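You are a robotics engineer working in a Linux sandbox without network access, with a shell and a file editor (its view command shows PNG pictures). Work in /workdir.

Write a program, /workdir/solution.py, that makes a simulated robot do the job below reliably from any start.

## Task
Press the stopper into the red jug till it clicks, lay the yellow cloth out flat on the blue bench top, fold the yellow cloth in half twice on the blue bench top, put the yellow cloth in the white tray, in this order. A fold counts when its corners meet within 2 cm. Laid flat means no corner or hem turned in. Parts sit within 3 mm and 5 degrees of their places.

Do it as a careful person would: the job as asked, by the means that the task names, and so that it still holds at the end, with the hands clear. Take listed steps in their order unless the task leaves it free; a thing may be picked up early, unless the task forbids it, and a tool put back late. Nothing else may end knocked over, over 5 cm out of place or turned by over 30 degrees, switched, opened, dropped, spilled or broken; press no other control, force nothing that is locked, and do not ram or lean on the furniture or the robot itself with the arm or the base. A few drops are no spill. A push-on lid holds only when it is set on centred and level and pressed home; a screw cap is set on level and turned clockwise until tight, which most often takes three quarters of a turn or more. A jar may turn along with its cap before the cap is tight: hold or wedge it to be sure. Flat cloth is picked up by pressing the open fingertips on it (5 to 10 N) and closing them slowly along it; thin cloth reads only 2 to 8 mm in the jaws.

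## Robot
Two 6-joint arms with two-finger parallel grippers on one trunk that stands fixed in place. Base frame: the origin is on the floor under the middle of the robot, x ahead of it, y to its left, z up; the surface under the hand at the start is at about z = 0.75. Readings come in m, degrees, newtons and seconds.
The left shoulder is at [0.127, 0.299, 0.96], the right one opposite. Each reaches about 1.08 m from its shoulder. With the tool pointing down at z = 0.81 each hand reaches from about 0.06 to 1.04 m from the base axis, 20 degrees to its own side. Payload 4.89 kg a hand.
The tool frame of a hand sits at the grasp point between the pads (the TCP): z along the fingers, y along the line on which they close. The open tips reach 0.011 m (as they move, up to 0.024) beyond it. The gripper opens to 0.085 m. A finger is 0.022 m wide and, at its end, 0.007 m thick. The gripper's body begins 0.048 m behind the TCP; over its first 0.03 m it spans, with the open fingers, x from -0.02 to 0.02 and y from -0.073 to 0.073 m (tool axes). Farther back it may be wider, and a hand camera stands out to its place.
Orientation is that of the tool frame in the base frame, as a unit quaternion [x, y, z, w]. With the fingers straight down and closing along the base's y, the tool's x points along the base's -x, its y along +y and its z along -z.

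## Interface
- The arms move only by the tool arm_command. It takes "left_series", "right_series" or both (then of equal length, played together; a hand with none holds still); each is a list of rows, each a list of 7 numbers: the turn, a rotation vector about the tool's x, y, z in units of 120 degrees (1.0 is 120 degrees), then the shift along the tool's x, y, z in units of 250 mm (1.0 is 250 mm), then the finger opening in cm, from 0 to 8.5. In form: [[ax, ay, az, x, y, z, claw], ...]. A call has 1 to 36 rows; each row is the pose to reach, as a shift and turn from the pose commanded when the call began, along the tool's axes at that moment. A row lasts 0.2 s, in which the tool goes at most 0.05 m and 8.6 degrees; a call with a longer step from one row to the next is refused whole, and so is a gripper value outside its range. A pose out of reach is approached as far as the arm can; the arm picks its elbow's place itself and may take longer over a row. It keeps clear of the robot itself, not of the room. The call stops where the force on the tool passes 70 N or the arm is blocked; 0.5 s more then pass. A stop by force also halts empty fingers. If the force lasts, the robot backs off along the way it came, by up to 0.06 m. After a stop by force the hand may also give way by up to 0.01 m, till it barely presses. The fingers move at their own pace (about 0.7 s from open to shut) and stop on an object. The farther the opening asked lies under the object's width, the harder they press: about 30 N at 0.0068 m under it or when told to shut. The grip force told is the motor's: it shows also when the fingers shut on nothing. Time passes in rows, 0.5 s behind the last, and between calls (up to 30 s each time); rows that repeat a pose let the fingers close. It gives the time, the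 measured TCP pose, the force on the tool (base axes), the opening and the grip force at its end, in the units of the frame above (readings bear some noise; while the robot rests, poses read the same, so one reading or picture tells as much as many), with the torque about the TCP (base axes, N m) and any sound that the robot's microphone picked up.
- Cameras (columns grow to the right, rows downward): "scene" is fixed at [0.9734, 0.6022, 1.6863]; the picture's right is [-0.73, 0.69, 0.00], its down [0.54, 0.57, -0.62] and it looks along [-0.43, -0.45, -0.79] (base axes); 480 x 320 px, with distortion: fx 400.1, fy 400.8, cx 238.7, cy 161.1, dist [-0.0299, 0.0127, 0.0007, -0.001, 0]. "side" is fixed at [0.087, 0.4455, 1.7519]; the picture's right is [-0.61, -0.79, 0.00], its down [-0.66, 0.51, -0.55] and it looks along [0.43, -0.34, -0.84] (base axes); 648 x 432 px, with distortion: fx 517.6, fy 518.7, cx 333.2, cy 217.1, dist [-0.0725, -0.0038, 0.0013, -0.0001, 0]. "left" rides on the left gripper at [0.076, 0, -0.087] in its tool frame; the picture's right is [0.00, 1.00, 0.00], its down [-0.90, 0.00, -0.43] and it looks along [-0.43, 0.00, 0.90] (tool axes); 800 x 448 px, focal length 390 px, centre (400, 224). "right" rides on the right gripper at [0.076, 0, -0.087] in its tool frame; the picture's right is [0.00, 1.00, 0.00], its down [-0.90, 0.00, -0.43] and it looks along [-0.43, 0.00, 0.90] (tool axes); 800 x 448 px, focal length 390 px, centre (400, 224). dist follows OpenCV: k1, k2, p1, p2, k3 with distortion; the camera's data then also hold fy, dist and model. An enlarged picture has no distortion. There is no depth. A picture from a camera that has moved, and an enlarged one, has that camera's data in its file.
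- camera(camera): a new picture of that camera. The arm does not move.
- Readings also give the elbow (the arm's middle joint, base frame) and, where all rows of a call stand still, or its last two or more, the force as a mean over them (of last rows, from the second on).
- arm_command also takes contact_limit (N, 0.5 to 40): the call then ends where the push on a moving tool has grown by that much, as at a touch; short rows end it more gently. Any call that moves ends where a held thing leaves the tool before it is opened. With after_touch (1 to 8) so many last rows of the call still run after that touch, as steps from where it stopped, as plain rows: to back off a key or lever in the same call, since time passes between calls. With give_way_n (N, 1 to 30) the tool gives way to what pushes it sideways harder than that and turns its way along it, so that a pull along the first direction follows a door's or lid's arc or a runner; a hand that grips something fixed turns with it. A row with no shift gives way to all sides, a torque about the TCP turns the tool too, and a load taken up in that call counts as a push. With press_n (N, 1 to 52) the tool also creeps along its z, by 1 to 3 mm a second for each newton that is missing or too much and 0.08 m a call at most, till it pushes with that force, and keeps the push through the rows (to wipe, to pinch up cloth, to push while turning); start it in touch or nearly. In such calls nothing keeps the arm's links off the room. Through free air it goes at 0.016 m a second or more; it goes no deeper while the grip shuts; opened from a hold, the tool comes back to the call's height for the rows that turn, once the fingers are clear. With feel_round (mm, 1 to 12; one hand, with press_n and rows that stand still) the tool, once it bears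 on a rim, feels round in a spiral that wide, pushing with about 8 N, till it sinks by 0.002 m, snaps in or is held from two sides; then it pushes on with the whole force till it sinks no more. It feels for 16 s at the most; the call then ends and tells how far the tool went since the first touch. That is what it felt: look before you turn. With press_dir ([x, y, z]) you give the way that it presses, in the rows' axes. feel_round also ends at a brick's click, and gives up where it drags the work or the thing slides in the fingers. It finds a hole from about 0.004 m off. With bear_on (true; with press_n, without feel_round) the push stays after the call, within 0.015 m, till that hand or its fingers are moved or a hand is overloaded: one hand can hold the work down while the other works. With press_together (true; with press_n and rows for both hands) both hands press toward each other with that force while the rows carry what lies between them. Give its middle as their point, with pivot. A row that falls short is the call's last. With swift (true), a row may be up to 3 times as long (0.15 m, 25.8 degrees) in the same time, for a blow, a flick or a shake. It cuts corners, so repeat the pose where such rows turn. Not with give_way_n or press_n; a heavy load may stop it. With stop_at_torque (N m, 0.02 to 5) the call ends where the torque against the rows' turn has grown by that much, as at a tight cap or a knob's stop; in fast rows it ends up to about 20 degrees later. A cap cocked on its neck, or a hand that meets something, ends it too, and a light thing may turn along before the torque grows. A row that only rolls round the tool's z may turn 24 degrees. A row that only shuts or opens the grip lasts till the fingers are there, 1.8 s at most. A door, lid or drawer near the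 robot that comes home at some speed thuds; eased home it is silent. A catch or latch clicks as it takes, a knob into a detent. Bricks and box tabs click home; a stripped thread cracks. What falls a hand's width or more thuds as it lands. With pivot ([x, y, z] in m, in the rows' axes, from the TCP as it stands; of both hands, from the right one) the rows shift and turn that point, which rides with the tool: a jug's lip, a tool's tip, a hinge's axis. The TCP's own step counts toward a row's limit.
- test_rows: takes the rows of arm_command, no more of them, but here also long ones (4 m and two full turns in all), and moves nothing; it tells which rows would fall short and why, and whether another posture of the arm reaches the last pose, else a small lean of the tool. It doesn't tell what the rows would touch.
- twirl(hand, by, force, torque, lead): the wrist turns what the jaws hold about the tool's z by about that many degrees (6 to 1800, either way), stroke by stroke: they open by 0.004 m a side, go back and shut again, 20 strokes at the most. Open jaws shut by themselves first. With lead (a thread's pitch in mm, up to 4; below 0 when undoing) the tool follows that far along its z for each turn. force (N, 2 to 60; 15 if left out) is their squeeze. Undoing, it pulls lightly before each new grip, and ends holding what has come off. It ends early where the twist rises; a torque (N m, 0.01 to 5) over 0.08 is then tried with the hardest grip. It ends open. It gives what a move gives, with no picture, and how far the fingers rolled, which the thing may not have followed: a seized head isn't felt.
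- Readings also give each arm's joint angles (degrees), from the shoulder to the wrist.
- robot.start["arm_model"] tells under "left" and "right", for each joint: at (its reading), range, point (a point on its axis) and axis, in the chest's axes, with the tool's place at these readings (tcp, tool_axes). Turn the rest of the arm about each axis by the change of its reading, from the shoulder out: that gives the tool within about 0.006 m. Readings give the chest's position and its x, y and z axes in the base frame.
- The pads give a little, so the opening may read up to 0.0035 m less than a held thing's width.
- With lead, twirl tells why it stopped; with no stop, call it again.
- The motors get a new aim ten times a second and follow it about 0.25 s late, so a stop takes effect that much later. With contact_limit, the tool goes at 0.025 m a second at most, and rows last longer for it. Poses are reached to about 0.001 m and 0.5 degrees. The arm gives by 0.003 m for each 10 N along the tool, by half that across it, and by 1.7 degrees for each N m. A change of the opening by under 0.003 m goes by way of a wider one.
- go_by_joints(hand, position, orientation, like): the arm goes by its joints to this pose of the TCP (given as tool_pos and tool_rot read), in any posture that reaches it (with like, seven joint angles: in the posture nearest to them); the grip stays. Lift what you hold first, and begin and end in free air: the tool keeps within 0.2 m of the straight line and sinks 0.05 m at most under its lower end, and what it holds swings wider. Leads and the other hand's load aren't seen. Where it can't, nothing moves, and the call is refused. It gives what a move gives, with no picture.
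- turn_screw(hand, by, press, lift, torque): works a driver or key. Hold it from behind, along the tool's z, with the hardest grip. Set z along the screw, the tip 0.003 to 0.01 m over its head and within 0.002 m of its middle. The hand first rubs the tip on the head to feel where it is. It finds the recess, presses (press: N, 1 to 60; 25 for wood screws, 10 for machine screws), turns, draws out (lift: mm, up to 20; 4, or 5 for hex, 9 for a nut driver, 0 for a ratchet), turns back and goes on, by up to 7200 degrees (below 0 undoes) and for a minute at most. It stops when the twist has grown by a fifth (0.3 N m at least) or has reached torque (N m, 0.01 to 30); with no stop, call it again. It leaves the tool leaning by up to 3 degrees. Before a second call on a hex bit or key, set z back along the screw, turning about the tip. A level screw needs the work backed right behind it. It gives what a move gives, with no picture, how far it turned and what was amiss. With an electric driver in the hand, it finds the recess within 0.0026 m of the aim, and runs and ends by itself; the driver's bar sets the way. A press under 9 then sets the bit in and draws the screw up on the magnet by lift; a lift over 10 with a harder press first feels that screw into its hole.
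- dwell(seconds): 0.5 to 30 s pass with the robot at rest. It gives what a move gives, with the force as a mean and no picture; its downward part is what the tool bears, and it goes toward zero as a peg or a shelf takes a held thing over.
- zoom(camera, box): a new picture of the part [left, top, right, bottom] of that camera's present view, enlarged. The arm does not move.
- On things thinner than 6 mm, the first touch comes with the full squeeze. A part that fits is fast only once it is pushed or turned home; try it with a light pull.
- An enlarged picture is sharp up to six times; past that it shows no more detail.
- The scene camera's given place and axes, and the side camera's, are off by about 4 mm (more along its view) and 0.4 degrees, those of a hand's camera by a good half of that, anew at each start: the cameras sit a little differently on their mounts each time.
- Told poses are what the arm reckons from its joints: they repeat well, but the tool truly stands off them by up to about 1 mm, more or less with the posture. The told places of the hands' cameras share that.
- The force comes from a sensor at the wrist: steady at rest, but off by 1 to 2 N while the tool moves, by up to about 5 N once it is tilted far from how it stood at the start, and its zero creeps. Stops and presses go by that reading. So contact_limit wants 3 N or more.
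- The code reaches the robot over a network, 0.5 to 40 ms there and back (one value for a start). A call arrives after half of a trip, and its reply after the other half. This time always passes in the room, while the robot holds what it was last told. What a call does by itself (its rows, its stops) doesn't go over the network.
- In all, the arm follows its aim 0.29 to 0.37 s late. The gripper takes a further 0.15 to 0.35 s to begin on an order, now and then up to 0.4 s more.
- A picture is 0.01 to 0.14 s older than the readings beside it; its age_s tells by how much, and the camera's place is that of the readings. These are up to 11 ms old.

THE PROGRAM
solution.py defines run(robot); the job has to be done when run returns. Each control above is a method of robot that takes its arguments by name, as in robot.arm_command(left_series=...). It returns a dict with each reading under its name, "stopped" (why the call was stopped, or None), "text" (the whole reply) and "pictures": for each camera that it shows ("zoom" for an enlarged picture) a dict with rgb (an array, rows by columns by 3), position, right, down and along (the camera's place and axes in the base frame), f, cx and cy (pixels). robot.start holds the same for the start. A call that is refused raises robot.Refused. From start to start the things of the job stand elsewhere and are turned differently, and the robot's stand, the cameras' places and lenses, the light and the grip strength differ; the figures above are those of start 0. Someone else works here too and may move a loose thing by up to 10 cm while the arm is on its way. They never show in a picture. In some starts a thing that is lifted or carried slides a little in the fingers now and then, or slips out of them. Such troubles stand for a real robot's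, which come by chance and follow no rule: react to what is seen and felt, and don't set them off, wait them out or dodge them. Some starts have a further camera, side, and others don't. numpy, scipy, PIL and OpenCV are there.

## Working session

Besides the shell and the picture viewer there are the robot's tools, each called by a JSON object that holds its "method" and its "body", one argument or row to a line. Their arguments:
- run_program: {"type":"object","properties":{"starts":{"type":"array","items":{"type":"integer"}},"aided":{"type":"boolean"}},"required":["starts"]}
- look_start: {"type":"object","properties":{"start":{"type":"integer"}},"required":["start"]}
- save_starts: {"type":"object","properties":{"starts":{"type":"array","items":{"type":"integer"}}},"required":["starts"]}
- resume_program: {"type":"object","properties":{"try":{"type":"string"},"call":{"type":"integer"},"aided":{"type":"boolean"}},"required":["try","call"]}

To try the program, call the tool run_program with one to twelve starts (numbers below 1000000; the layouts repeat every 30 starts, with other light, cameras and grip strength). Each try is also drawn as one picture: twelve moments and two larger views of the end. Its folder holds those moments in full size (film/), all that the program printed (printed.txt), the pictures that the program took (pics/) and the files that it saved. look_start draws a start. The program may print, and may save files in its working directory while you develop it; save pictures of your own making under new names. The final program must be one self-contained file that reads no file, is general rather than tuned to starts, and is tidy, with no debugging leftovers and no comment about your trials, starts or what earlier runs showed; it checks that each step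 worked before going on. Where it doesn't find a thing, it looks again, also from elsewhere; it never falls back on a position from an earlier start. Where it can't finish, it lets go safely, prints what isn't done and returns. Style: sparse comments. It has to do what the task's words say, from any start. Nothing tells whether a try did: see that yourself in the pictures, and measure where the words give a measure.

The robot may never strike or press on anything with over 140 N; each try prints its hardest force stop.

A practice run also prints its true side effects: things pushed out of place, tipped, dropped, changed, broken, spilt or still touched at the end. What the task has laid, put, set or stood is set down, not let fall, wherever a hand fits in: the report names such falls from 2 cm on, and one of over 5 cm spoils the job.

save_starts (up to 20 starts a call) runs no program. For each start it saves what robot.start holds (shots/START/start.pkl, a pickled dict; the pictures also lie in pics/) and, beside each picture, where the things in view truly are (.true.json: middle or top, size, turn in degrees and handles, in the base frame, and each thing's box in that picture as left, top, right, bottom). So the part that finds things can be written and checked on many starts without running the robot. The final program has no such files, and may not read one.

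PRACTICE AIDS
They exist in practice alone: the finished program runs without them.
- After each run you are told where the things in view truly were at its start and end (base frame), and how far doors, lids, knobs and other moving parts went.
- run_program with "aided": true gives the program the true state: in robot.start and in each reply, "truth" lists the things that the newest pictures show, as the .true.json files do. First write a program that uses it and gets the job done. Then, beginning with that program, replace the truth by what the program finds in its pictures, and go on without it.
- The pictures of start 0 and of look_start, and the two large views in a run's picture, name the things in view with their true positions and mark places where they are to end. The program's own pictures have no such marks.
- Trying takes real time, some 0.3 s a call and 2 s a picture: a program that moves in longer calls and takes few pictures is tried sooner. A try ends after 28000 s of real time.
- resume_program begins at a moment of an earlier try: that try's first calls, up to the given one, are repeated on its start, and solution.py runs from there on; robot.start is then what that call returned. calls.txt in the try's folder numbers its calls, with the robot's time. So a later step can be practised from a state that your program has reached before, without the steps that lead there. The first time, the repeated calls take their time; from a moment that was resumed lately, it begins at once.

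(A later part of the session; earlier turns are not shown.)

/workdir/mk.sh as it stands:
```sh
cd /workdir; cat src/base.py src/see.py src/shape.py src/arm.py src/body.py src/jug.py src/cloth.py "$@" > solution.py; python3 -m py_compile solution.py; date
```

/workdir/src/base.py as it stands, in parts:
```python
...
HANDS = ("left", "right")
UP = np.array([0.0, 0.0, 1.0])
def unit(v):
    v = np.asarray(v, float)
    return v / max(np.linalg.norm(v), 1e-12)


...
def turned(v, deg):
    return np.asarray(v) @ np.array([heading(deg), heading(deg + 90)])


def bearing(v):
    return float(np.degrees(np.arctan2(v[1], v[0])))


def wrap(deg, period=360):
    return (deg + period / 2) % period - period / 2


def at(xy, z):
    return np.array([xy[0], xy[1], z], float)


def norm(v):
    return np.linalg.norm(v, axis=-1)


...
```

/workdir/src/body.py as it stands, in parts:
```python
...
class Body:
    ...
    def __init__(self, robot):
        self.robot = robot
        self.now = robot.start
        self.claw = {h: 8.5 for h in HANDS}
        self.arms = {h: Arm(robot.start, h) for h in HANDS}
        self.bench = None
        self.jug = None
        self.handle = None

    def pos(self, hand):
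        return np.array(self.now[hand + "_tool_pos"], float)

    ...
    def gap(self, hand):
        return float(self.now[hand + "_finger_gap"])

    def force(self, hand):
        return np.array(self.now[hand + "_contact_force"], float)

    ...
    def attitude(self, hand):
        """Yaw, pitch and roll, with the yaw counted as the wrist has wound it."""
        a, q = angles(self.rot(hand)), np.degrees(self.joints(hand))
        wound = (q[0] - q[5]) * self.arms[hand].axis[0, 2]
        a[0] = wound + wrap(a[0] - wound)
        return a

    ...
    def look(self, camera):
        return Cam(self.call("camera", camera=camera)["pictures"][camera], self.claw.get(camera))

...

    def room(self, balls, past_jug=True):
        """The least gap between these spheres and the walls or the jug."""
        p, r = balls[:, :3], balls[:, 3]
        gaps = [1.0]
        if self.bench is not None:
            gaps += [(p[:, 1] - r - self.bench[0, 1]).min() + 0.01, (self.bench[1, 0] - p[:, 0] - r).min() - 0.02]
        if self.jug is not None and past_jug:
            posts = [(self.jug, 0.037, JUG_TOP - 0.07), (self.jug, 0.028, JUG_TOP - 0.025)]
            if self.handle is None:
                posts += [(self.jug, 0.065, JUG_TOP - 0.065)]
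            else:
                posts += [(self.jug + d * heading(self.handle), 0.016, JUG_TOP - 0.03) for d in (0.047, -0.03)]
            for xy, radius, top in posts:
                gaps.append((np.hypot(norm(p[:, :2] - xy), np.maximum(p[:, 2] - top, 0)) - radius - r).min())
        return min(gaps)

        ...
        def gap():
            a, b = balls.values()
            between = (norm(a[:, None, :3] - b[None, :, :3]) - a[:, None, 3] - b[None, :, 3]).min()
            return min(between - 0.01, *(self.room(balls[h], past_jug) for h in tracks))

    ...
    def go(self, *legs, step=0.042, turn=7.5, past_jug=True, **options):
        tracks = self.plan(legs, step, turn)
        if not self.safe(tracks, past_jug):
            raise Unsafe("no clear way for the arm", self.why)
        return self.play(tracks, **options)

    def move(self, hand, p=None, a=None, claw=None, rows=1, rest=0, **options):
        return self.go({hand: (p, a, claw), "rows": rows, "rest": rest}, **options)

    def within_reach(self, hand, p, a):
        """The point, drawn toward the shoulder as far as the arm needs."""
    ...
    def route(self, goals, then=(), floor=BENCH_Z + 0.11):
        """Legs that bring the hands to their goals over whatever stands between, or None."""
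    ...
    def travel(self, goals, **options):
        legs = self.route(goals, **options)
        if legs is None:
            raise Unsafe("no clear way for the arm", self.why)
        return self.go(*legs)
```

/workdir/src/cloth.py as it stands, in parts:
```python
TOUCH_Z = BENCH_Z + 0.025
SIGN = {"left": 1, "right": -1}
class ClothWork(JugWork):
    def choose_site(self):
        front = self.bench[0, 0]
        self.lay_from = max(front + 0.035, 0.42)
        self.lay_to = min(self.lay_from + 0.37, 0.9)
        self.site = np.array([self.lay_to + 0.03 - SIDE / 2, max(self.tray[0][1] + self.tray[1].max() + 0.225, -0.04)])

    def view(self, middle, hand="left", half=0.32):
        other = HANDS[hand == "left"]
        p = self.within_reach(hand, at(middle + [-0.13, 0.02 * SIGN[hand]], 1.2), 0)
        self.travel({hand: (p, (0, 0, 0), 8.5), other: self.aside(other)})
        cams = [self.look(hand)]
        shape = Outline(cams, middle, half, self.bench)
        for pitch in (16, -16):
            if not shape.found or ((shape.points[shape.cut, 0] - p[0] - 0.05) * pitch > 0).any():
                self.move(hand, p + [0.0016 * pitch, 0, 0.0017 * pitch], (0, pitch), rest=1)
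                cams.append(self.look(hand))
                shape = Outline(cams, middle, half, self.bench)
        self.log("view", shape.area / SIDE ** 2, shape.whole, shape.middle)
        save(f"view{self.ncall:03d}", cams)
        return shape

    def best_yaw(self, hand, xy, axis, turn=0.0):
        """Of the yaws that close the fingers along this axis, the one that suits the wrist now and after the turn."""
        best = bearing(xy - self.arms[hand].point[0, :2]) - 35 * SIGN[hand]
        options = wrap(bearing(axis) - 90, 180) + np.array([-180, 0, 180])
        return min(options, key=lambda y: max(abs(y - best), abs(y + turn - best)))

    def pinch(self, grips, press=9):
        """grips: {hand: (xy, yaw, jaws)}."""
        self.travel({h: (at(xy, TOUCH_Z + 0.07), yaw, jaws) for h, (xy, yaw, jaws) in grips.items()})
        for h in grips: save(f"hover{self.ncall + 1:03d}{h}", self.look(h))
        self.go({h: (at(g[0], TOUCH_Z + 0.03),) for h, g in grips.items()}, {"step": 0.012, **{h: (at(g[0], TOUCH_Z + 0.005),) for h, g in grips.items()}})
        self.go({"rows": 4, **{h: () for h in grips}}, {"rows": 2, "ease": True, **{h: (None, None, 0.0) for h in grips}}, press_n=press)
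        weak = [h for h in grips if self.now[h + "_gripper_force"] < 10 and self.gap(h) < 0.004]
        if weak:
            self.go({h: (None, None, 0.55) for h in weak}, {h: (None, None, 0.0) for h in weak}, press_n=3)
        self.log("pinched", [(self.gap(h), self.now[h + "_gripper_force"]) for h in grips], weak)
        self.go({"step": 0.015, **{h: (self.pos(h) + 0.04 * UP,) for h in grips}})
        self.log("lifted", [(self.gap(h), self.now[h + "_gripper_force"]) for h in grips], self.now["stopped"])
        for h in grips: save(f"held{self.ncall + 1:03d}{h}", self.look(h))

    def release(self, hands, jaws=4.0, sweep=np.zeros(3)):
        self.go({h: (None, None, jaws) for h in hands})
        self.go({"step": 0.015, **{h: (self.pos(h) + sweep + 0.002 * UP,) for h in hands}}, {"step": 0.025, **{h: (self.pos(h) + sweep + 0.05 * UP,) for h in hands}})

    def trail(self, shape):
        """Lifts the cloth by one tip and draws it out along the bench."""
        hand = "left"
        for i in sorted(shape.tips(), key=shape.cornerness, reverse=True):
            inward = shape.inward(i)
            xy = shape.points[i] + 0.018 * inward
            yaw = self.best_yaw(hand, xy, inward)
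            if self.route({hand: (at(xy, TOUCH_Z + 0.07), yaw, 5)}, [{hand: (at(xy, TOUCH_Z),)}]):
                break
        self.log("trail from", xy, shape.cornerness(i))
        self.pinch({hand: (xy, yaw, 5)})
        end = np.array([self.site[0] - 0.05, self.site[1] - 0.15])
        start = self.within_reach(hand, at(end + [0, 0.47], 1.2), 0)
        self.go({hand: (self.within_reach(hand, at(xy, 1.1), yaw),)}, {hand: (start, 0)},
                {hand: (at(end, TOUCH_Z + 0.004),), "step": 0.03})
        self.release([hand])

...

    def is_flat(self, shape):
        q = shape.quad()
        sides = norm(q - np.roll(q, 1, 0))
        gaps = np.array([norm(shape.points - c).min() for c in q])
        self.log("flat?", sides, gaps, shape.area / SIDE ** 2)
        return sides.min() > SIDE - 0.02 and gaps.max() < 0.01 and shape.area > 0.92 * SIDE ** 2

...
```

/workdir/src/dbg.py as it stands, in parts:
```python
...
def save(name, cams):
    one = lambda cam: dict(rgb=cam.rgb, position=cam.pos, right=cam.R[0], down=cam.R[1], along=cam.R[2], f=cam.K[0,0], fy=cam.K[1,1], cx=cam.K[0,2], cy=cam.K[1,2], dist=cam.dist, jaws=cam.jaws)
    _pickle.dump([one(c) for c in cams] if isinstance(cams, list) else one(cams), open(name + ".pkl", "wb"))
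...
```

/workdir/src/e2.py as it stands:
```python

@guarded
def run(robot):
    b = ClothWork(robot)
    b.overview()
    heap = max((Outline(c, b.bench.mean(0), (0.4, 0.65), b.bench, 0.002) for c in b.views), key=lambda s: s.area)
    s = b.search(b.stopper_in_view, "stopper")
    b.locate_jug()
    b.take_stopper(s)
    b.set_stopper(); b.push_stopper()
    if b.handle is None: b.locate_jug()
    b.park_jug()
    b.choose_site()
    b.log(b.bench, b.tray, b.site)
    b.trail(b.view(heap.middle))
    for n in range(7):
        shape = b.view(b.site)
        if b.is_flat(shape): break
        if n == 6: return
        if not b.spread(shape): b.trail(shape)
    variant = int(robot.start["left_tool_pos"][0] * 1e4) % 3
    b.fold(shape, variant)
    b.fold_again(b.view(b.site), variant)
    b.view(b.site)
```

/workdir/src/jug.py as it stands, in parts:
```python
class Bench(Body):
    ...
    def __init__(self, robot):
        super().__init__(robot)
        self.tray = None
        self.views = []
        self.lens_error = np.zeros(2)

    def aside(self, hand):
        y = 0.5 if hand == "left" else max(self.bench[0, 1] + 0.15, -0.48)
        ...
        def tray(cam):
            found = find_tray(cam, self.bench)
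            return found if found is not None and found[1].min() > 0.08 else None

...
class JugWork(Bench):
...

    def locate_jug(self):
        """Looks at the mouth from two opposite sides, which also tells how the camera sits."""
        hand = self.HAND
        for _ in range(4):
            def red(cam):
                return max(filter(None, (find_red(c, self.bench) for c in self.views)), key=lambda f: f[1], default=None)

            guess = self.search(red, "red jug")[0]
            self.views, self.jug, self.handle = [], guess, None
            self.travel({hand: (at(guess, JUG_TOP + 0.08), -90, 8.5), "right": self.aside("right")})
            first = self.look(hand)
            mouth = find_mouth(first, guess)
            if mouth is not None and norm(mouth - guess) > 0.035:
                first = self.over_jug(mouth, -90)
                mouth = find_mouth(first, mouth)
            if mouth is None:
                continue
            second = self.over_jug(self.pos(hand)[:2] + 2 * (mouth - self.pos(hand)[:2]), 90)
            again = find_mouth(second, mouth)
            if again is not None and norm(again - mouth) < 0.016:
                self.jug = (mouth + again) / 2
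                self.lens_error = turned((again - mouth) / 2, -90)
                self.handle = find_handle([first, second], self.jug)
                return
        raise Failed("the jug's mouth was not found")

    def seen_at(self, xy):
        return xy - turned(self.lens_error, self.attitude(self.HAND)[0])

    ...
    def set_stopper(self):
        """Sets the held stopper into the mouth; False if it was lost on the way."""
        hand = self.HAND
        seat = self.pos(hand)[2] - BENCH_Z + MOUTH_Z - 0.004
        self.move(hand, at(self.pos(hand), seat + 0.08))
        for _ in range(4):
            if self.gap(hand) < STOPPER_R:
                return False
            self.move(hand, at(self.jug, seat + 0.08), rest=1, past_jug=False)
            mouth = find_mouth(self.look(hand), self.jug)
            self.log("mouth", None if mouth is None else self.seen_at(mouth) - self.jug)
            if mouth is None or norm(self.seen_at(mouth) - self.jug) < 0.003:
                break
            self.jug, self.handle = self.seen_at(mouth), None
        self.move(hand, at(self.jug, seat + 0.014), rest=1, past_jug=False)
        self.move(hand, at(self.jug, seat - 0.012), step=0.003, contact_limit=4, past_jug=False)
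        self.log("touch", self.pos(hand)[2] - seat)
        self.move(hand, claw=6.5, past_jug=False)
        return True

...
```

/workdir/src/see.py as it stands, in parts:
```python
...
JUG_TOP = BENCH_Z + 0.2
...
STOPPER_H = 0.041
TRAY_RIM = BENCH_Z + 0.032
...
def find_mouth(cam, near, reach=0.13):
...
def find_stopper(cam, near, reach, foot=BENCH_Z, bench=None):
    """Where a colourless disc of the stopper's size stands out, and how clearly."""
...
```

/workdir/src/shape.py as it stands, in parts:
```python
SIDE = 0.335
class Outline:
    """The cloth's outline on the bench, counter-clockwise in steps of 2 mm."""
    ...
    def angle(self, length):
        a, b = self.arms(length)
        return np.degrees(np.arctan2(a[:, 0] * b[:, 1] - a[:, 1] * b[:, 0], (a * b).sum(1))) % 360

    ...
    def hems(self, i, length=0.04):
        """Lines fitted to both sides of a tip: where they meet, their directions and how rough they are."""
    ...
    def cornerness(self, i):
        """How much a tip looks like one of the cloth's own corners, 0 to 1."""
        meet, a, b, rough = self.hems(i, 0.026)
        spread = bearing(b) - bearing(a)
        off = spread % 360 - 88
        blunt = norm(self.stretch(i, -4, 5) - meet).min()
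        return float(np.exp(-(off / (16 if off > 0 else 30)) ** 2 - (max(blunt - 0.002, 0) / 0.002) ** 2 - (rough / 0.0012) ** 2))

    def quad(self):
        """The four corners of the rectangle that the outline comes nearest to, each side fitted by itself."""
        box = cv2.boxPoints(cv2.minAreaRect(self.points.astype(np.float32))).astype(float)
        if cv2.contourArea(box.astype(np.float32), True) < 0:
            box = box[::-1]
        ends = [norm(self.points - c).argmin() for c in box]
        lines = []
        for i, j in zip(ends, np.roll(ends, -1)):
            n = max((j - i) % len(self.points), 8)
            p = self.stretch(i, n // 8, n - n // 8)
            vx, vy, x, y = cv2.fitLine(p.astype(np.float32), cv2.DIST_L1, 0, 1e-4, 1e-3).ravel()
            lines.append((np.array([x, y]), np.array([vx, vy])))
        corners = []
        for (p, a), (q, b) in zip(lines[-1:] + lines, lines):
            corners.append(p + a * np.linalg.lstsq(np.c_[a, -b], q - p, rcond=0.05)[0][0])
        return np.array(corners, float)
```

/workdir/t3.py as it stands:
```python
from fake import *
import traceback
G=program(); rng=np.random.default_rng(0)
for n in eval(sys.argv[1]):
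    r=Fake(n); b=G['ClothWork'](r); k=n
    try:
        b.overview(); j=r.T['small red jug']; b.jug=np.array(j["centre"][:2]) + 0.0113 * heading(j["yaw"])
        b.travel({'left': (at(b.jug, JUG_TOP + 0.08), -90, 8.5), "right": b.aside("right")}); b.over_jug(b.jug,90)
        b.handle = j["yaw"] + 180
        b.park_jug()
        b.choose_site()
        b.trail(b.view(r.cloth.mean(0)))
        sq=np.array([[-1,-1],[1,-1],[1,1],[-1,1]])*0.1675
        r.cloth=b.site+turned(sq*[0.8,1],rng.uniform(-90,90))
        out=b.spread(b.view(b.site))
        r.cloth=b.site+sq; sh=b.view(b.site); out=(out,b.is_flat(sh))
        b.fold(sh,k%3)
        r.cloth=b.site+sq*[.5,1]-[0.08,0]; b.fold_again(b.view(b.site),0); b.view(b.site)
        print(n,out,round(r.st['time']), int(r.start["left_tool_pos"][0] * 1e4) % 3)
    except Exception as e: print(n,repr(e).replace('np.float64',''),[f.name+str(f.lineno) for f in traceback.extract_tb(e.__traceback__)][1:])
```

View /workdir/v/a.jpg

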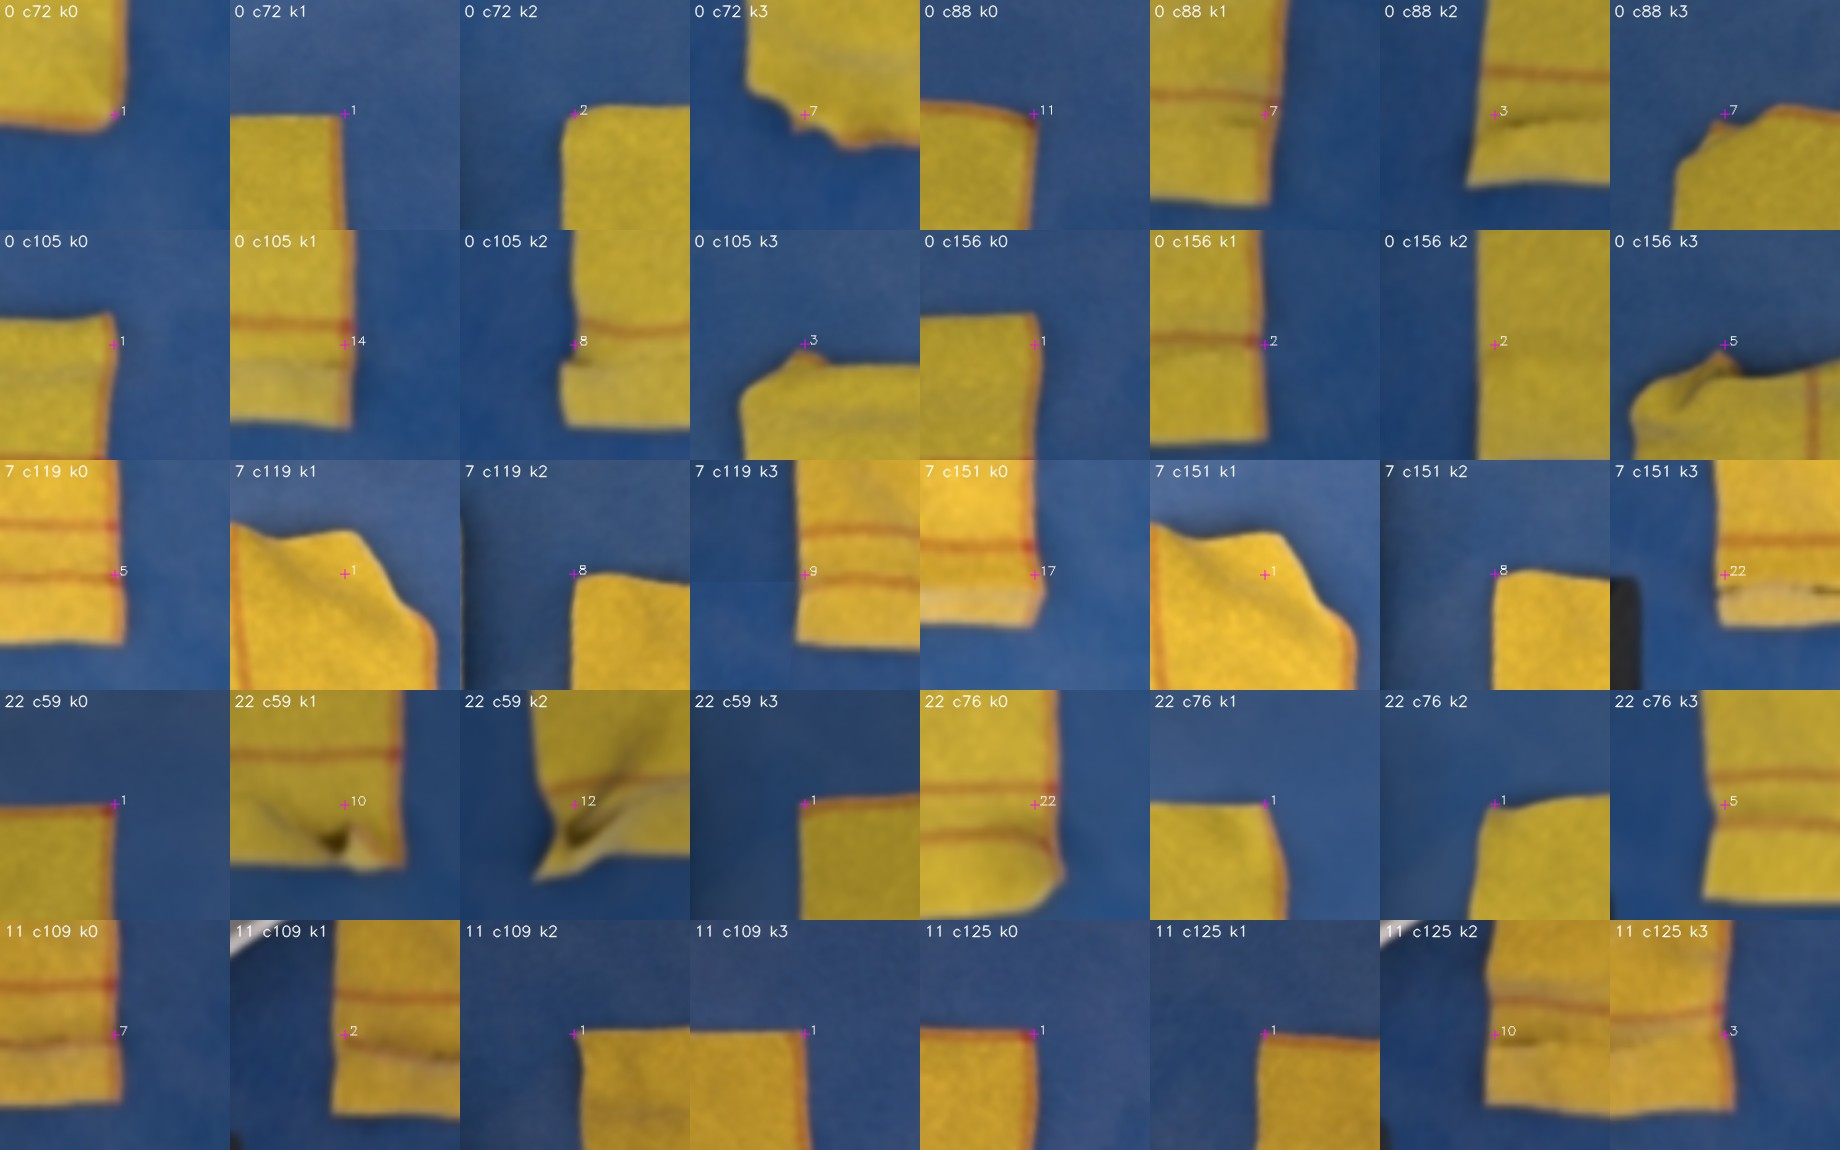

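```bash
cd /workdir && grep -h "mouth\|touch\|\] top\|jug down" runs/012*/log.txt | cut -c1-80 | tr '\n' '|'; python3 - <<'EOF'
s=open('src/body.py').read()
s=s.replace('''        if self.jug is not None and past_jug:''','''        if self.tray is not None and past_tray:
            middle, half, turn = self.tray[:3]
            out = norm(np.maximum(np.abs(turned(p[:, :2] - middle, -turn)) - half, 0))
            gaps.append((np.hypot(out, np.maximum(p[:, 2] - TRAY_RIM, 0)) - r).min() - 0.004)
        if self.jug is not None and past_jug:''')
s=s.replace("def room(self, balls, past_jug=True):","def room(self, balls, near=None):").replace("and past_tray:",'and near != "tray":').replace("and past_jug:",'and near != "jug":')
s=s.replace("past_jug=True","near=None").replace("past_jug","near").replace("        self.jug = None\n","        self.tray = None\n        self.jug = None\n")
open('src/body.py','w').write(s)
s=open('src/jug.py').read()
s=s.replace("past_jug=False",'near="jug"').replace("        self.tray = None\n","")
s=s.replace('''            self.jug, self.handle = self.seen_at(mouth), None
''','''            if norm(self.seen_at(mouth) - self.jug) > 0.008:
                self.handle = None
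            self.jug = self.seen_at(mouth)
''')
s=s.replace('''    def locate_jug(self):''','''    def find_neck(self, cam, near):
        if not self.stoppered:
            return find_mouth(cam, near)
        xy, score = find_stopper(cam, near, 0.13, JUG_TOP - STOPPER_H)
        return xy if score > 0.6 else None

    def locate_jug(self):''').replace("mouth = find_mouth(first,","mouth = self.find_neck(first,").replace("again = find_mouth(second,","again = self.find_neck(second,")
s=s.replace('''        self.lens_error = np.zeros(2)
''','''        self.lens_error = np.zeros(2)
        self.stoppered = False
''').replace('''        self.move(hand, claw=6.5, near="jug")
''','''        self.move(hand, claw=6.5, near="jug")
        self.stoppered = True
''')
open('src/jug.py','w').write(s)

s=open('src/cloth.py').read()
a=s.index("    def choose_site"); b=s.index("    def view(")
s=s[:a]+'''    def choose_site(self):
        self.tray_side = self.tray[0][1] + self.tray[1].max()
        self.site = np.array([max(self.bench[0, 0] + 0.03, 0.5) + SIDE / 2, max(self.tray_side + 0.25, -0.02)])

'''+s[b:]
a=s.index("    def best_yaw"); b=s.index("    def is_flat(")
s=s[:a]+'''    def best_yaw(self, hand, xy, axis, turn=0.0):
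        """Of the yaws that close the fingers along this axis, the one that suits the wrist now and after the turn."""
        best = -10 * SIGN[hand]
        options = wrap(bearing(axis) - 90, 180) + np.array([-180, 0, 180])
        return min(options, key=lambda y: abs(y + turn - best) + 3 * max(abs(y - best) - 130, 0))

    def closer(self, hand, grip):
        """The grip, set right by a look from just above it; None if the cloth is not there."""
        cam = self.look(hand)
        save(f"hover{self.ncall:03d}{hand}", cam)
        shape = Outline(cam, grip["tip"], 0.08, self.bench, 0.0005)
        if not shape.found:
            return None
        offset = -turned(self.lens_error, self.attitude(hand)[0]) * (hand == self.HAND)
        if "hem" in grip:
            tips = [i for i in shape.tips() if norm(shape.points[i] - grip["tip"]) < 0.015]
            if tips:
                i = max(tips, key=shape.cornerness)
                new = shape.grip(i, grip["hem"], self.overlap, True)
                self.log("closer", hand, new["tip"] - grip["tip"], new["xy"] - grip["xy"], offset, "tip", new["tip"] + offset)
                if norm(new["xy"] - grip["xy"]) < 0.015:
                    return dict(grip, xy=new["xy"] + offset)
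        return grip

    def pinch(self, grips, press=9):
        self.travel({h: (at(g["xy"], TOUCH_Z + 0.07), g["yaw"], g["jaws"]) for h, g in grips.items()})
        grips = {h: self.closer(h, g) or g for h, g in grips.items()}
        self.go({h: (at(g["xy"], TOUCH_Z + 0.03),) for h, g in grips.items()}, {"step": 0.012, **{h: (at(g["xy"], TOUCH_Z + 0.005),) for h, g in grips.items()}})
        self.go({"rows": 4, **{h: () for h in grips}}, {"rows": 2, "ease": True, **{h: (None, None, 0.0) for h in grips}}, press_n=press)
        weak = [h for h in grips if self.now[h + "_gripper_force"] < 6 and self.gap(h) < 0.004]
        if weak:
            self.go({h: (None, None, 0.55) for h in weak}, {h: (None, None, 0.0) for h in weak}, press_n=3)
        self.log("pinched", [(self.gap(h), self.now[h + "_gripper_force"]) for h in grips], weak)
        self.go({"step": 0.015, **{h: (self.pos(h) + 0.04 * UP,) for h in grips}})
        self.log("lifted", [(self.gap(h), self.now[h + "_gripper_force"]) for h in grips], self.now["stopped"])
        for h in grips: save(f"held{self.ncall + 1:03d}{h}", self.look(h))

    def release(self, hands, jaws=4.0, sweep=np.zeros(3)):
        self.go({h: (None, None, jaws) for h in hands})
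        self.go({"step": 0.015, **{h: (self.pos(h) + sweep + 0.002 * UP,) for h in hands}}, {"step": 0.025, **{h: (self.pos(h) + sweep + 0.05 * UP,) for h in hands}})

    def trail(self, shape):
        """Lifts the cloth by one tip and draws it out along the bench."""
        hand = "left"
        for i in sorted(shape.tips(), key=shape.cornerness, reverse=True):
            inward = shape.inward(i)
            xy = shape.points[i] + 0.033 * inward
            yaw = self.best_yaw(hand, xy, inward)
            if self.route({hand: (at(xy, TOUCH_Z + 0.07), yaw, 4)}, [{hand: (at(xy, TOUCH_Z),)}]):
                break
        self.log("trail from", xy, shape.cornerness(i))
        self.pinch({hand: dict(tip=shape.points[i], xy=xy, yaw=yaw, jaws=4.0)})
        end = self.within_reach(hand, at((self.site[0] - 0.02, self.site[1] - 0.13), TOUCH_Z + 0.06), 0)
        start = self.within_reach(hand, at(end[:2] + [0, 0.45], 1.19), 0)
        self.go({hand: (self.within_reach(hand, at(xy, 1.1), yaw),)}, {hand: (start, 0)},
                {hand: (at(end, TOUCH_Z + 0.006),), "step": 0.03})
        self.release([hand])

    def pick_pair(self, shape):
        tips = shape.tips()
        rated = [(i, shape.cornerness(i)) for i in tips]
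        rated += [(i, -0.1) for i in np.flatnonzero(shape.angle(0.03) < 178)[::12] if not shape.cut[i]]
        pairs = []
        for n, (i, ci) in enumerate(rated):
            for j, cj in rated[:n]:
                d = norm(shape.points[i] - shape.points[j])
                far = (shape.points[i, 0] + shape.points[j, 0]) / 2 - shape.middle[0]
                if 0.17 < d < 0.41:
                    pairs.append((ci + cj + ci * cj - 5 * max(SIDE - 0.02 - d, 0) - 30 * max(d - SIDE - 0.015, 0) + 8 * far * (shape.area > 0.7 * SIDE ** 2), i, j))
        return sorted(pairs, reverse=True)

    def spread(self, shape, pitch, height, sweep):
        top = TOUCH_Z + SIDE
        hang_x, end_x = self.site[0] + SIDE / 2 + 0.035, self.site[0] - SIDE / 2 + 0.015
        for score, i, j in self.pick_pair(shape)[:30]:
            if shape.points[i, 1] < shape.points[j, 1]:
                i, j = j, i
            along = unit(shape.points[i] - shape.points[j])
            turn = wrap(90 - bearing(along))
            grips, final = {}, {}
            for h, k in (("left", i), ("right", j)):
                g = grips[h] = shape.grip(k, -SIGN[h] * along, self.overlap)
                twist = wrap(bearing(along) - bearing(g["axis"]), 90)
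                g["yaw"] = self.best_yaw(h, g["xy"], g["axis"], turn + twist)
                final[h] = g["yaw"] + turn + twist
            width = max(norm(grips["left"]["xy"] - grips["right"]["xy"]) - 0.005, 0.2)
            mid = (grips["left"]["xy"] + grips["right"]["xy"]) / 2
            legs = []
            for t in (0.25, 0.5, 0.75, 1):
                c = mid + (np.array([hang_x, self.site[1]]) - mid) * t * t
                half = turned(along, turn * t) * width / 2
                z = TOUCH_Z + 0.04 + (top - TOUCH_Z - 0.04) * min(1, 1.3 * t)
                legs.append({h: (at(c + s * half, z), (grips[h]["yaw"] + (final[h] - grips[h]["yaw"]) * t, 30 * min(1, 1.6 * t))) for h, s in SIGN.items()})
            hover = {h: (at(g["xy"], TOUCH_Z + 0.07), g["yaw"], g["jaws"]) for h, g in grips.items()}
            if self.route(hover, [{h: (at(g["xy"], TOUCH_Z),) for h, g in grips.items()}] + legs):
                break
        else:
            return False
        self.log("spread", round(score, 2), shape.points[i], shape.points[j], round(shape.cornerness(i), 2), round(shape.cornerness(j), 2), ["hem" in g for g in grips.values()])
        self.pinch(grips)
        self.go(*legs)
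        wide = {h: (at((hang_x, self.site[1] + s * 0.21), top),) for h, s in SIGN.items()}
        taut = self.go(wide, step=0.005, contact_limit=3)["stopped"]
        if taut:
            width = norm(self.pos("left") - self.pos("right"))
        self.log("taut", bool(taut), width, self.force("left"), self.force("right"))
        self.look("scene")
        half = width / 2 - 0.005
        y = max(self.site[1], self.tray_side + 0.1 + half)

        def both(x, z, pitch):
            return {h: (at((x, y + s * half), z), (final[h], pitch)) for h, s in SIGN.items()}

        self.go(both(hang_x, top, 30), both(end_x + 0.01, TOUCH_Z + 0.03, pitch), dict(both(end_x, TOUCH_Z + height, pitch), step=0.012), step=0.03)
        for h in HANDS: save(f"down{self.ncall + 1:03d}{h}", self.look(h))
        self.release(HANDS, 4.0, np.array([-sweep, 0, 0]))
        return True

'''+s[b:]
open('src/cloth.py','w').write(s)
s=open('src/shape.py').read()
s=s.replace('''    def quad(self):''','''    def grip(self, i, toward, overlap, corner=False):
        """Where to pinch by this point of the outline: along a corner's hem, else across the edge."""
        if corner or self.cornerness(i) > 0.3:
            meet, a, b, _ = self.hems(i, 0.045)
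            hem, across = (a, turned(a, 90)) if a @ toward > b @ toward else (b, turned(b, -90))
            if norm(meet - self.points[i]) > 0.005:
                meet = self.points[i]
            return dict(tip=meet, hem=hem, axis=hem, xy=meet + 0.03 * hem + (overlap - 0.011) * across, jaws=4.0)
        return dict(tip=self.points[i], axis=self.inward(i), xy=self.points[i] + 0.028 * self.inward(i), jaws=4.0)

    def quad(self):''')
open('src/shape.py','w').write(s)
s=open('src/e2.py').read()
s=s[:s.index("    for n in range(7):")]+'''    rng = np.random.default_rng(int(robot.start["left_tool_pos"][0] * 1e4))
    for n in range(7):
        shape = b.view(b.site)
        b.is_flat(shape)
        b.overlap = rng.choice([0.006, 0.01, 0.015]); v = (rng.choice([0, 30]), rng.choice([0.003, 0.018]), rng.choice([0, 0.03]))
        b.log("VAR", b.overlap, *v)
        if not b.spread(shape, *v): b.trail(shape)
    b.is_flat(b.view(b.site))
'''
open('src/e2.py','w').write(s)
s=open('t3.py').read()
a=s.index("        out=b.spread"); b=s.index("        print(n,out")
s=s[:a]+'''        b.overlap=0.01; out=b.spread(b.view(b.site),30,0.003,0.03)
        r.cloth=b.site+sq; sh=b.view(b.site); out=(out,b.is_flat(sh),b.spread(sh,0,0.003,0.03))
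'''+s[b:]
open('t3.py','w').write(s)
EOF
export OMP_NUM_THREADS=1; python3 t3.py 0,2,6,8,10,12,14 > a.txt & python3 t3.py 1,4,7,11,24,22,19 > b.txt; wait; echo; cat a.txt b.txt; sh mk.sh src/dbg.py src/e2.py
```

```text
[31.9 32s c26] mouth [-0.0001  0.0002]|[35.1 35s c28] touch 0.0011999999999999789|[41.9 39s c32] top 0.9751 True|[55.8 50s c39] jug down 0.006099999999999994|[21.8 18s c14] mouth [-0.0038 -0.0002]|[23.0 20s c16] mouth [ 0.0002 -0.0004]|[26.3 23s c18] touch 0.0010000000000000009|[33.1 27s c22] top 0.9748 True|    raise Failed("the jug's mouth was not found")|<run_path>.Failed: the jug's mouth was not found|[22.4 19s c14] mouth [0.001  0.0003]|[25.7 21s c16] touch 0.0006999999999999229|[32.9 26s c20] top 0.9751 True|[47.3 37s c27] jug down 0.00539999999999996|[22.1 19s c14] mouth [0.0003 0.0003]|[25.4 22s c16] touch -9.999999999998899e-05|[32.3 26s c20] top 0.9749 True|[46.5 36s c27] jug down 0.0010000000000000009|[22.8 19s c14] mouth [-0.0025 -0.0002]|[26.0 21s c16] touch 0.0006000000000000449|[32.5 26s c20] top 0.9749 True|[45.3 36s c27] jug down 0.00019999999999997797|[21.9 19s c14] mouth [ 0.0005 -0.0009]|[25.2 22s c16] touch 0.00019999999999997797|[32.2 27s c20] top 0.9749 True|[42.9 37s c27] jug down -0.000500000000000056|[22.6 18s c14] mouth [-0.0014  0.0012]|[25.9 20s c16] touch 0.0015000000000000568|[32.9 25s c20] top 0.9755 True|[46.9 35s c27] jug down 0.00039999999999995595|[28.3 27s c20] mouth [ 0.0005 -0.0003]|[31.9 30s c22] touch -0.00019999999999997797|[39.0 36s c26] top 0.9744 True|[53.1 48s c33] jug down 0.00039999999999995595|
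0 (True, np.True_, True) 91 1
2 (True, np.True_, True) 88 2
6 (True, np.True_, True) 92 1
8 (True, np.True_, True) 94 0
10 (True, np.True_, True) 92 2
12 (True, np.True_, True) 96 2
14 (True, np.True_, True) 92 2
1 (True, np.True_, True) 89 0
4 (True, np.True_, True) 89 0
7 (True, np.True_, True) 93 2
11 (True, np.True_, True) 93 0
24 (True, np.True_, True) 94 0
22 (True, np.True_, True) 89 1
19 (True, np.True_, True) 88 1
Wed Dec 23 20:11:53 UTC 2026
```

```bash
cd /workdir && ls && wc -l src/*.py && cat mk.sh && cat src/base.py src/see.py
```

```text
__pycache__
a.txt
b.txt
fake.py
lib.py
mk.sh
pics
runs
rv.py
shots
site0.py
solution.py
src
start0
t1.py
t2.py
t3.py
t4.py
v
   52 src/arm.py
   91 src/base.py
  182 src/body.py
  192 src/cloth.py
   47 src/dbg.py
   12 src/e1.py
   23 src/e2.py
   34 src/e3.py
  173 src/jug.py
  144 src/see.py
  104 src/shape.py
 1054 total
cd /workdir; cat src/base.py src/see.py src/shape.py src/arm.py src/body.py src/jug.py src/cloth.py "$@" > solution.py; python3 -m py_compile solution.py; date
import numpy as np
import cv2
from scipy import ndimage, optimize
from scipy.spatial.transform import Rotation, Slerp

HANDS = ("left", "right")
UP = np.array([0.0, 0.0, 1.0])


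def unit(v):
    v = np.asarray(v, float)
    return v / max(np.linalg.norm(v), 1e-12)


def down(yaw=0.0, pitch=0.0, roll=0.0):
    """Fingers down; at yaw 0 they close along y. Pitch leans the tips ahead, roll leans them left."""
    return Rotation.from_euler("YXZ", [-pitch, roll, yaw], degrees=True) * Rotation.from_quat([0, 1, 0, 0])


def angles(rot):
    pitch, roll, yaw = (rot * down().inv()).as_euler("YXZ", degrees=True)
    return np.array([yaw, -pitch, roll])


def heading(deg):
    return np.array([np.cos(np.radians(deg)), np.sin(np.radians(deg))])


def turned(v, deg):
    return np.asarray(v) @ np.array([heading(deg), heading(deg + 90)])


def bearing(v):
    return float(np.degrees(np.arctan2(v[1], v[0])))


def wrap(deg, period=360):
    return (deg + period / 2) % period - period / 2


def at(xy, z):
    return np.array([xy[0], xy[1], z], float)


def norm(v):
    return np.linalg.norm(v, axis=-1)


class Cam:
    def __init__(self, pic, jaws=None):
        self.jaws = jaws
        self.rgb = np.ascontiguousarray(pic["rgb"])
        self.pos = np.array(pic["position"], float)
        self.R = np.array([pic["right"], pic["down"], pic["along"]], float)
        self.K = np.array([[pic["f"], 0, pic["cx"]], [0, pic.get("fy") or pic["f"], pic["cy"]], [0, 0, 1.0]])
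        dist = pic.get("dist")
        self.dist = np.zeros(5) if dist is None else np.array(dist, float)
        self.h, self.w = self.rgb.shape[:2]

    def project(self, pts):
        q = (np.asarray(pts, float) - self.pos) @ self.R.T
        z = np.maximum(q[..., 2], 1e-6)
        x, y = np.clip(q[..., 0] / z, -2, 2), np.clip(q[..., 1] / z, -2, 2)
        k1, k2, p1, p2, k3 = self.dist
        r2 = x * x + y * y
        s = 1 + r2 * (k1 + r2 * (k2 + r2 * k3))
        xd = x * s + 2 * p1 * x * y + p2 * (r2 + 2 * x * x)
        yd = y * s + p1 * (r2 + 2 * y * y) + 2 * p2 * x * y
        return np.stack([xd * self.K[0, 0] + self.K[0, 2] - 0.5, yd * self.K[1, 1] + self.K[1, 2] - 0.5], -1)

    def shows(self, u, v):
        """Whether these pixels lie in the picture and clear of the camera's own fingers."""
        seen = (u > 1) & (u < self.w - 2) & (v > 1) & (v < self.h - 2)
        if self.jaws is None:
            return seen
        side, low = np.abs(u - self.K[0, 2]) / self.K[0, 0], (v - self.K[1, 2]) / self.K[1, 1]
        if self.jaws > 8:
            return seen & ((side < 0.31) | (low < np.clip(side - 0.39, 0.11, 0.41)))
        return seen & ((low < 0.12) | ((side < 0.073 * self.jaws - 0.03) & (low < 0.4)))

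    def rays(self, px):
        px = np.asarray(px, float)
        n = cv2.undistortPoints(px.reshape(-1, 1, 2) + 0.5, self.K, self.dist).reshape(-1, 2)
        d = np.c_[n, np.ones(len(n))] @ self.R
        return (d / np.linalg.norm(d, axis=1, keepdims=True)).reshape(px.shape[:-1] + (3,))

    def on_plane(self, px, z):
        d = self.rays(px)
        return self.pos + d * ((z - self.pos[2]) / d[..., 2])[..., None]




BENCH_Z = 0.75
MOUTH_Z = BENCH_Z + 0.167
JUG_TOP = BENCH_Z + 0.2
STOPPER_R = 0.024
STOPPER_H = 0.041
TRAY_RIM = BENCH_Z + 0.032


class Map:
    """A picture seen from straight above on a level plane: rows run along x, columns along y."""

    def __init__(self, cams, middle, half, res, z=BENCH_Z):
        half = np.broadcast_to(half, 2)
        self.res, self.z = res, z
        self.origin = np.asarray(middle[:2], float) - half
        self.xy = self.place(np.moveaxis(np.indices(np.round(2 * half / res).astype(int) + 1), 0, -1))
        pts = np.dstack([self.xy, np.full(self.xy.shape[:2], z)])
        self.seen = np.zeros(pts.shape[:2], bool)
        self.rgb = np.zeros(pts.shape, np.float32)
        for cam in cams if isinstance(cams, list) else [cams]:
            u, v = np.moveaxis(cam.project(pts).astype(np.float32), -1, 0)
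            smooth = cv2.GaussianBlur(cam.rgb.astype(np.float32), (0, 0), 0.7)
            self.rgb[~self.seen] = cv2.remap(smooth, u, v, cv2.INTER_LINEAR, borderMode=cv2.BORDER_REPLICATE)[~self.seen]
            self.seen |= cam.shows(u, v) & ((pts - cam.pos) @ cam.R[2] > 0.02)
        r, g, b = np.moveaxis(self.rgb, -1, 0)
        self.light = self.rgb.max(-1)
        top = self.light + 8
        self.blue = (b - np.maximum(r, 0.75 * g)) / top
        self.red = (r - np.maximum(g, b)) / top
        self.yellow = (np.minimum(r, 1.25 * g) - np.maximum(b, 1.6 * (g - r))) / top * (g < 1.25 * r)

    def place(self, cell):
        return self.origin + np.asarray(cell) * self.res

    def cell(self, xy):
        return (np.asarray(xy)[..., :2] - self.origin) / self.res

    def ring(self, values, inner, outer):
        n = int(np.ceil(outer / self.res)) + 1
        r = np.hypot(*np.mgrid[-n:n + 1, -n:n + 1])
        kernel = np.clip(outer / self.res - r + 0.5, 0, 1) * np.clip(r - inner / self.res + 0.5, 0, 1)
        kernel = (kernel / kernel.sum()).astype(np.float32)
        weight = cv2.filter2D(self.seen.astype(np.float32), -1, kernel, borderType=cv2.BORDER_CONSTANT)
        total = cv2.filter2D((values * self.seen).astype(np.float32), -1, kernel, borderType=cv2.BORDER_CONSTANT)
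        return np.where(weight > 0.8, total / np.maximum(weight, 0.1), np.nan)

    def peak(self, score):
        score = np.nan_to_num(score, nan=-9)
        cell = np.unravel_index(score.argmax(), score.shape)
        return self.place(cell), float(score[cell])


def largest(mask):
    labels, n = ndimage.label(mask)
    return labels == 1 + np.bincount(labels.ravel())[1:].argmax() if n else mask


def opened(mask, cells):
    kernel = cv2.getStructuringElement(cv2.MORPH_ELLIPSE, (cells, cells))
    return cv2.morphologyEx(mask.astype(np.uint8), cv2.MORPH_OPEN, kernel) > 0


def inside(xy, box, margin=0.0):
    return ((xy >= box[0] + margin) & (xy <= box[1] - margin)).all(-1)


def find_bench(cams):
    """The lower and upper corner of the blue top, as far as it is seen."""
    maps = [Map(c, (0.75, 0), (0.65, 0.95), 0.005) for c in cams]
    seen = np.any([m.seen for m in maps], 0)
    blue = largest(opened(np.any([m.seen & (m.blue > 0.14) & (m.light > 25) for m in maps], 0), 3))
    if blue.sum() < 4000:
        return None
    span = [slice(None), slice(None)]
    for axis in (0, 1, 0, 1):
        cut = tuple(slice(None) if a == axis else span[a] for a in (0, 1))
        count = blue[cut].sum(1 - axis)
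        run = np.flatnonzero(largest((count > 0.12 * seen[cut].sum(1 - axis)) & (count > 6)))
        span[axis] = slice(run[0], run[-1] + 1)
    return maps[0].place([[s.start for s in span], [s.stop - 1 for s in span]])


def find_tray(cam, bench):
    """Middle, half size and turn of the tray's rim, and whether all of it is in view."""
    m = Map(cam, bench.mean(0), (bench[1] - bench[0]) / 2 + 0.03, 0.002, TRAY_RIM)
    pale = (m.light - m.rgb.min(-1) < 0.24 * m.light) & (m.blue < 0.16) & m.seen
    if not pale.any():
        return None
    pale &= m.light > 0.4 * np.percentile(m.light[m.seen], 98)
    pale &= inside(cam.pos[:2] + (m.xy - cam.pos[:2]) * (cam.pos[2] - BENCH_Z) / (cam.pos[2] - TRAY_RIM), bench, 0.012)
    pale = largest(opened(ndimage.binary_fill_holes(pale), 7))
    if pale.sum() * m.res ** 2 < 0.015:
        return None
    middle, size, turn = cv2.minAreaRect(np.argwhere(pale).astype(np.float32))
    if abs(wrap(turn, 180)) > 45:
        size = size[::-1]
    whole = m.seen[ndimage.binary_dilation(pale, iterations=4)].all()
    return m.place(middle), np.array(size) * m.res / 2, wrap(turn, 90), whole


def find_red(cam, bench):
    m = Map(cam, bench.mean(0), (bench[1] - bench[0]) / 2 + 0.08, 0.004, BENCH_Z + 0.13)
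    red = largest(opened((m.red > 0.3) & (m.yellow < 0.2) & m.seen, 2))
    return (m.xy[red].mean(0), red.sum() * m.res ** 2) if red.sum() * m.res ** 2 > 0.0007 else None


def find_mouth(cam, near, reach=0.13):
    score = 0
    for half, res in ((reach + 0.03, 0.001), (0.028, 0.00025)):
        m = Map(cam, near, half, res, MOUTH_Z)
        red = np.clip(m.red, 0, 0.5) / 0.5
        if res > 0.0005:
            near, score = m.peak(m.ring(red, 0.016, 0.024) - m.ring(red, 0, 0.014))
        else:
            near, _ = m.peak(m.ring(red, 0.0152, 0.0172) - m.ring(red, 0.0128, 0.0148))
    return near if score > 0.5 else None


def find_stopper(cam, near, reach, foot=BENCH_Z, bench=None):
    """Where a colourless disc of the stopper's size stands out, and how clearly."""
    score = 0
    for half, res in ((np.asarray(reach) + 0.04, 0.002), (0.04, 0.0005)):
        m = Map(cam, near, half, res, foot + 0.034)
        colour = np.clip((np.maximum(m.blue, np.maximum(m.red, m.yellow)) - 0.08) / 0.2, 0, 1) * np.clip(m.light / 45, 0, 1)
        if res > 0.001:
            contrast = m.ring(colour, STOPPER_R + 0.005, STOPPER_R + 0.013) - m.ring(colour, 0, STOPPER_R - 0.002)
            near, score = m.peak(contrast if bench is None else np.where(inside(m.xy, bench), contrast, -1))
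        else:
            near, _ = m.peak(m.ring(colour, STOPPER_R, STOPPER_R + 0.003) - m.ring(colour, STOPPER_R - 0.003, STOPPER_R))
    return near, score


def find_handle(cams, axis):
    """The bearing of the jug's handle, from views on opposite sides."""
    turns = np.arange(0, 360, 2.0)
    total = np.zeros(len(turns))
    for radius, z, weight in ((0.036, 0.175, 1), (0.042, 0.172, 1), (0.05, 0.168, 2), (0.056, 0.162, 2)):
        maps = [Map(c, axis, 0.07, 0.001, BENCH_Z + z) for c in cams]
        red = np.min([np.clip(m.red / 0.4, 0, 1) for m in maps], 0)
        line = ndimage.map_coordinates(red, maps[0].cell(axis + radius * heading(turns).T).T, order=1)
        total += weight * line + (np.roll(line, len(turns) // 2) * 0.5 if weight == 1 else 0)
    return float(turns[ndimage.gaussian_filter1d(total, 5, mode="wrap").argmax()])
```

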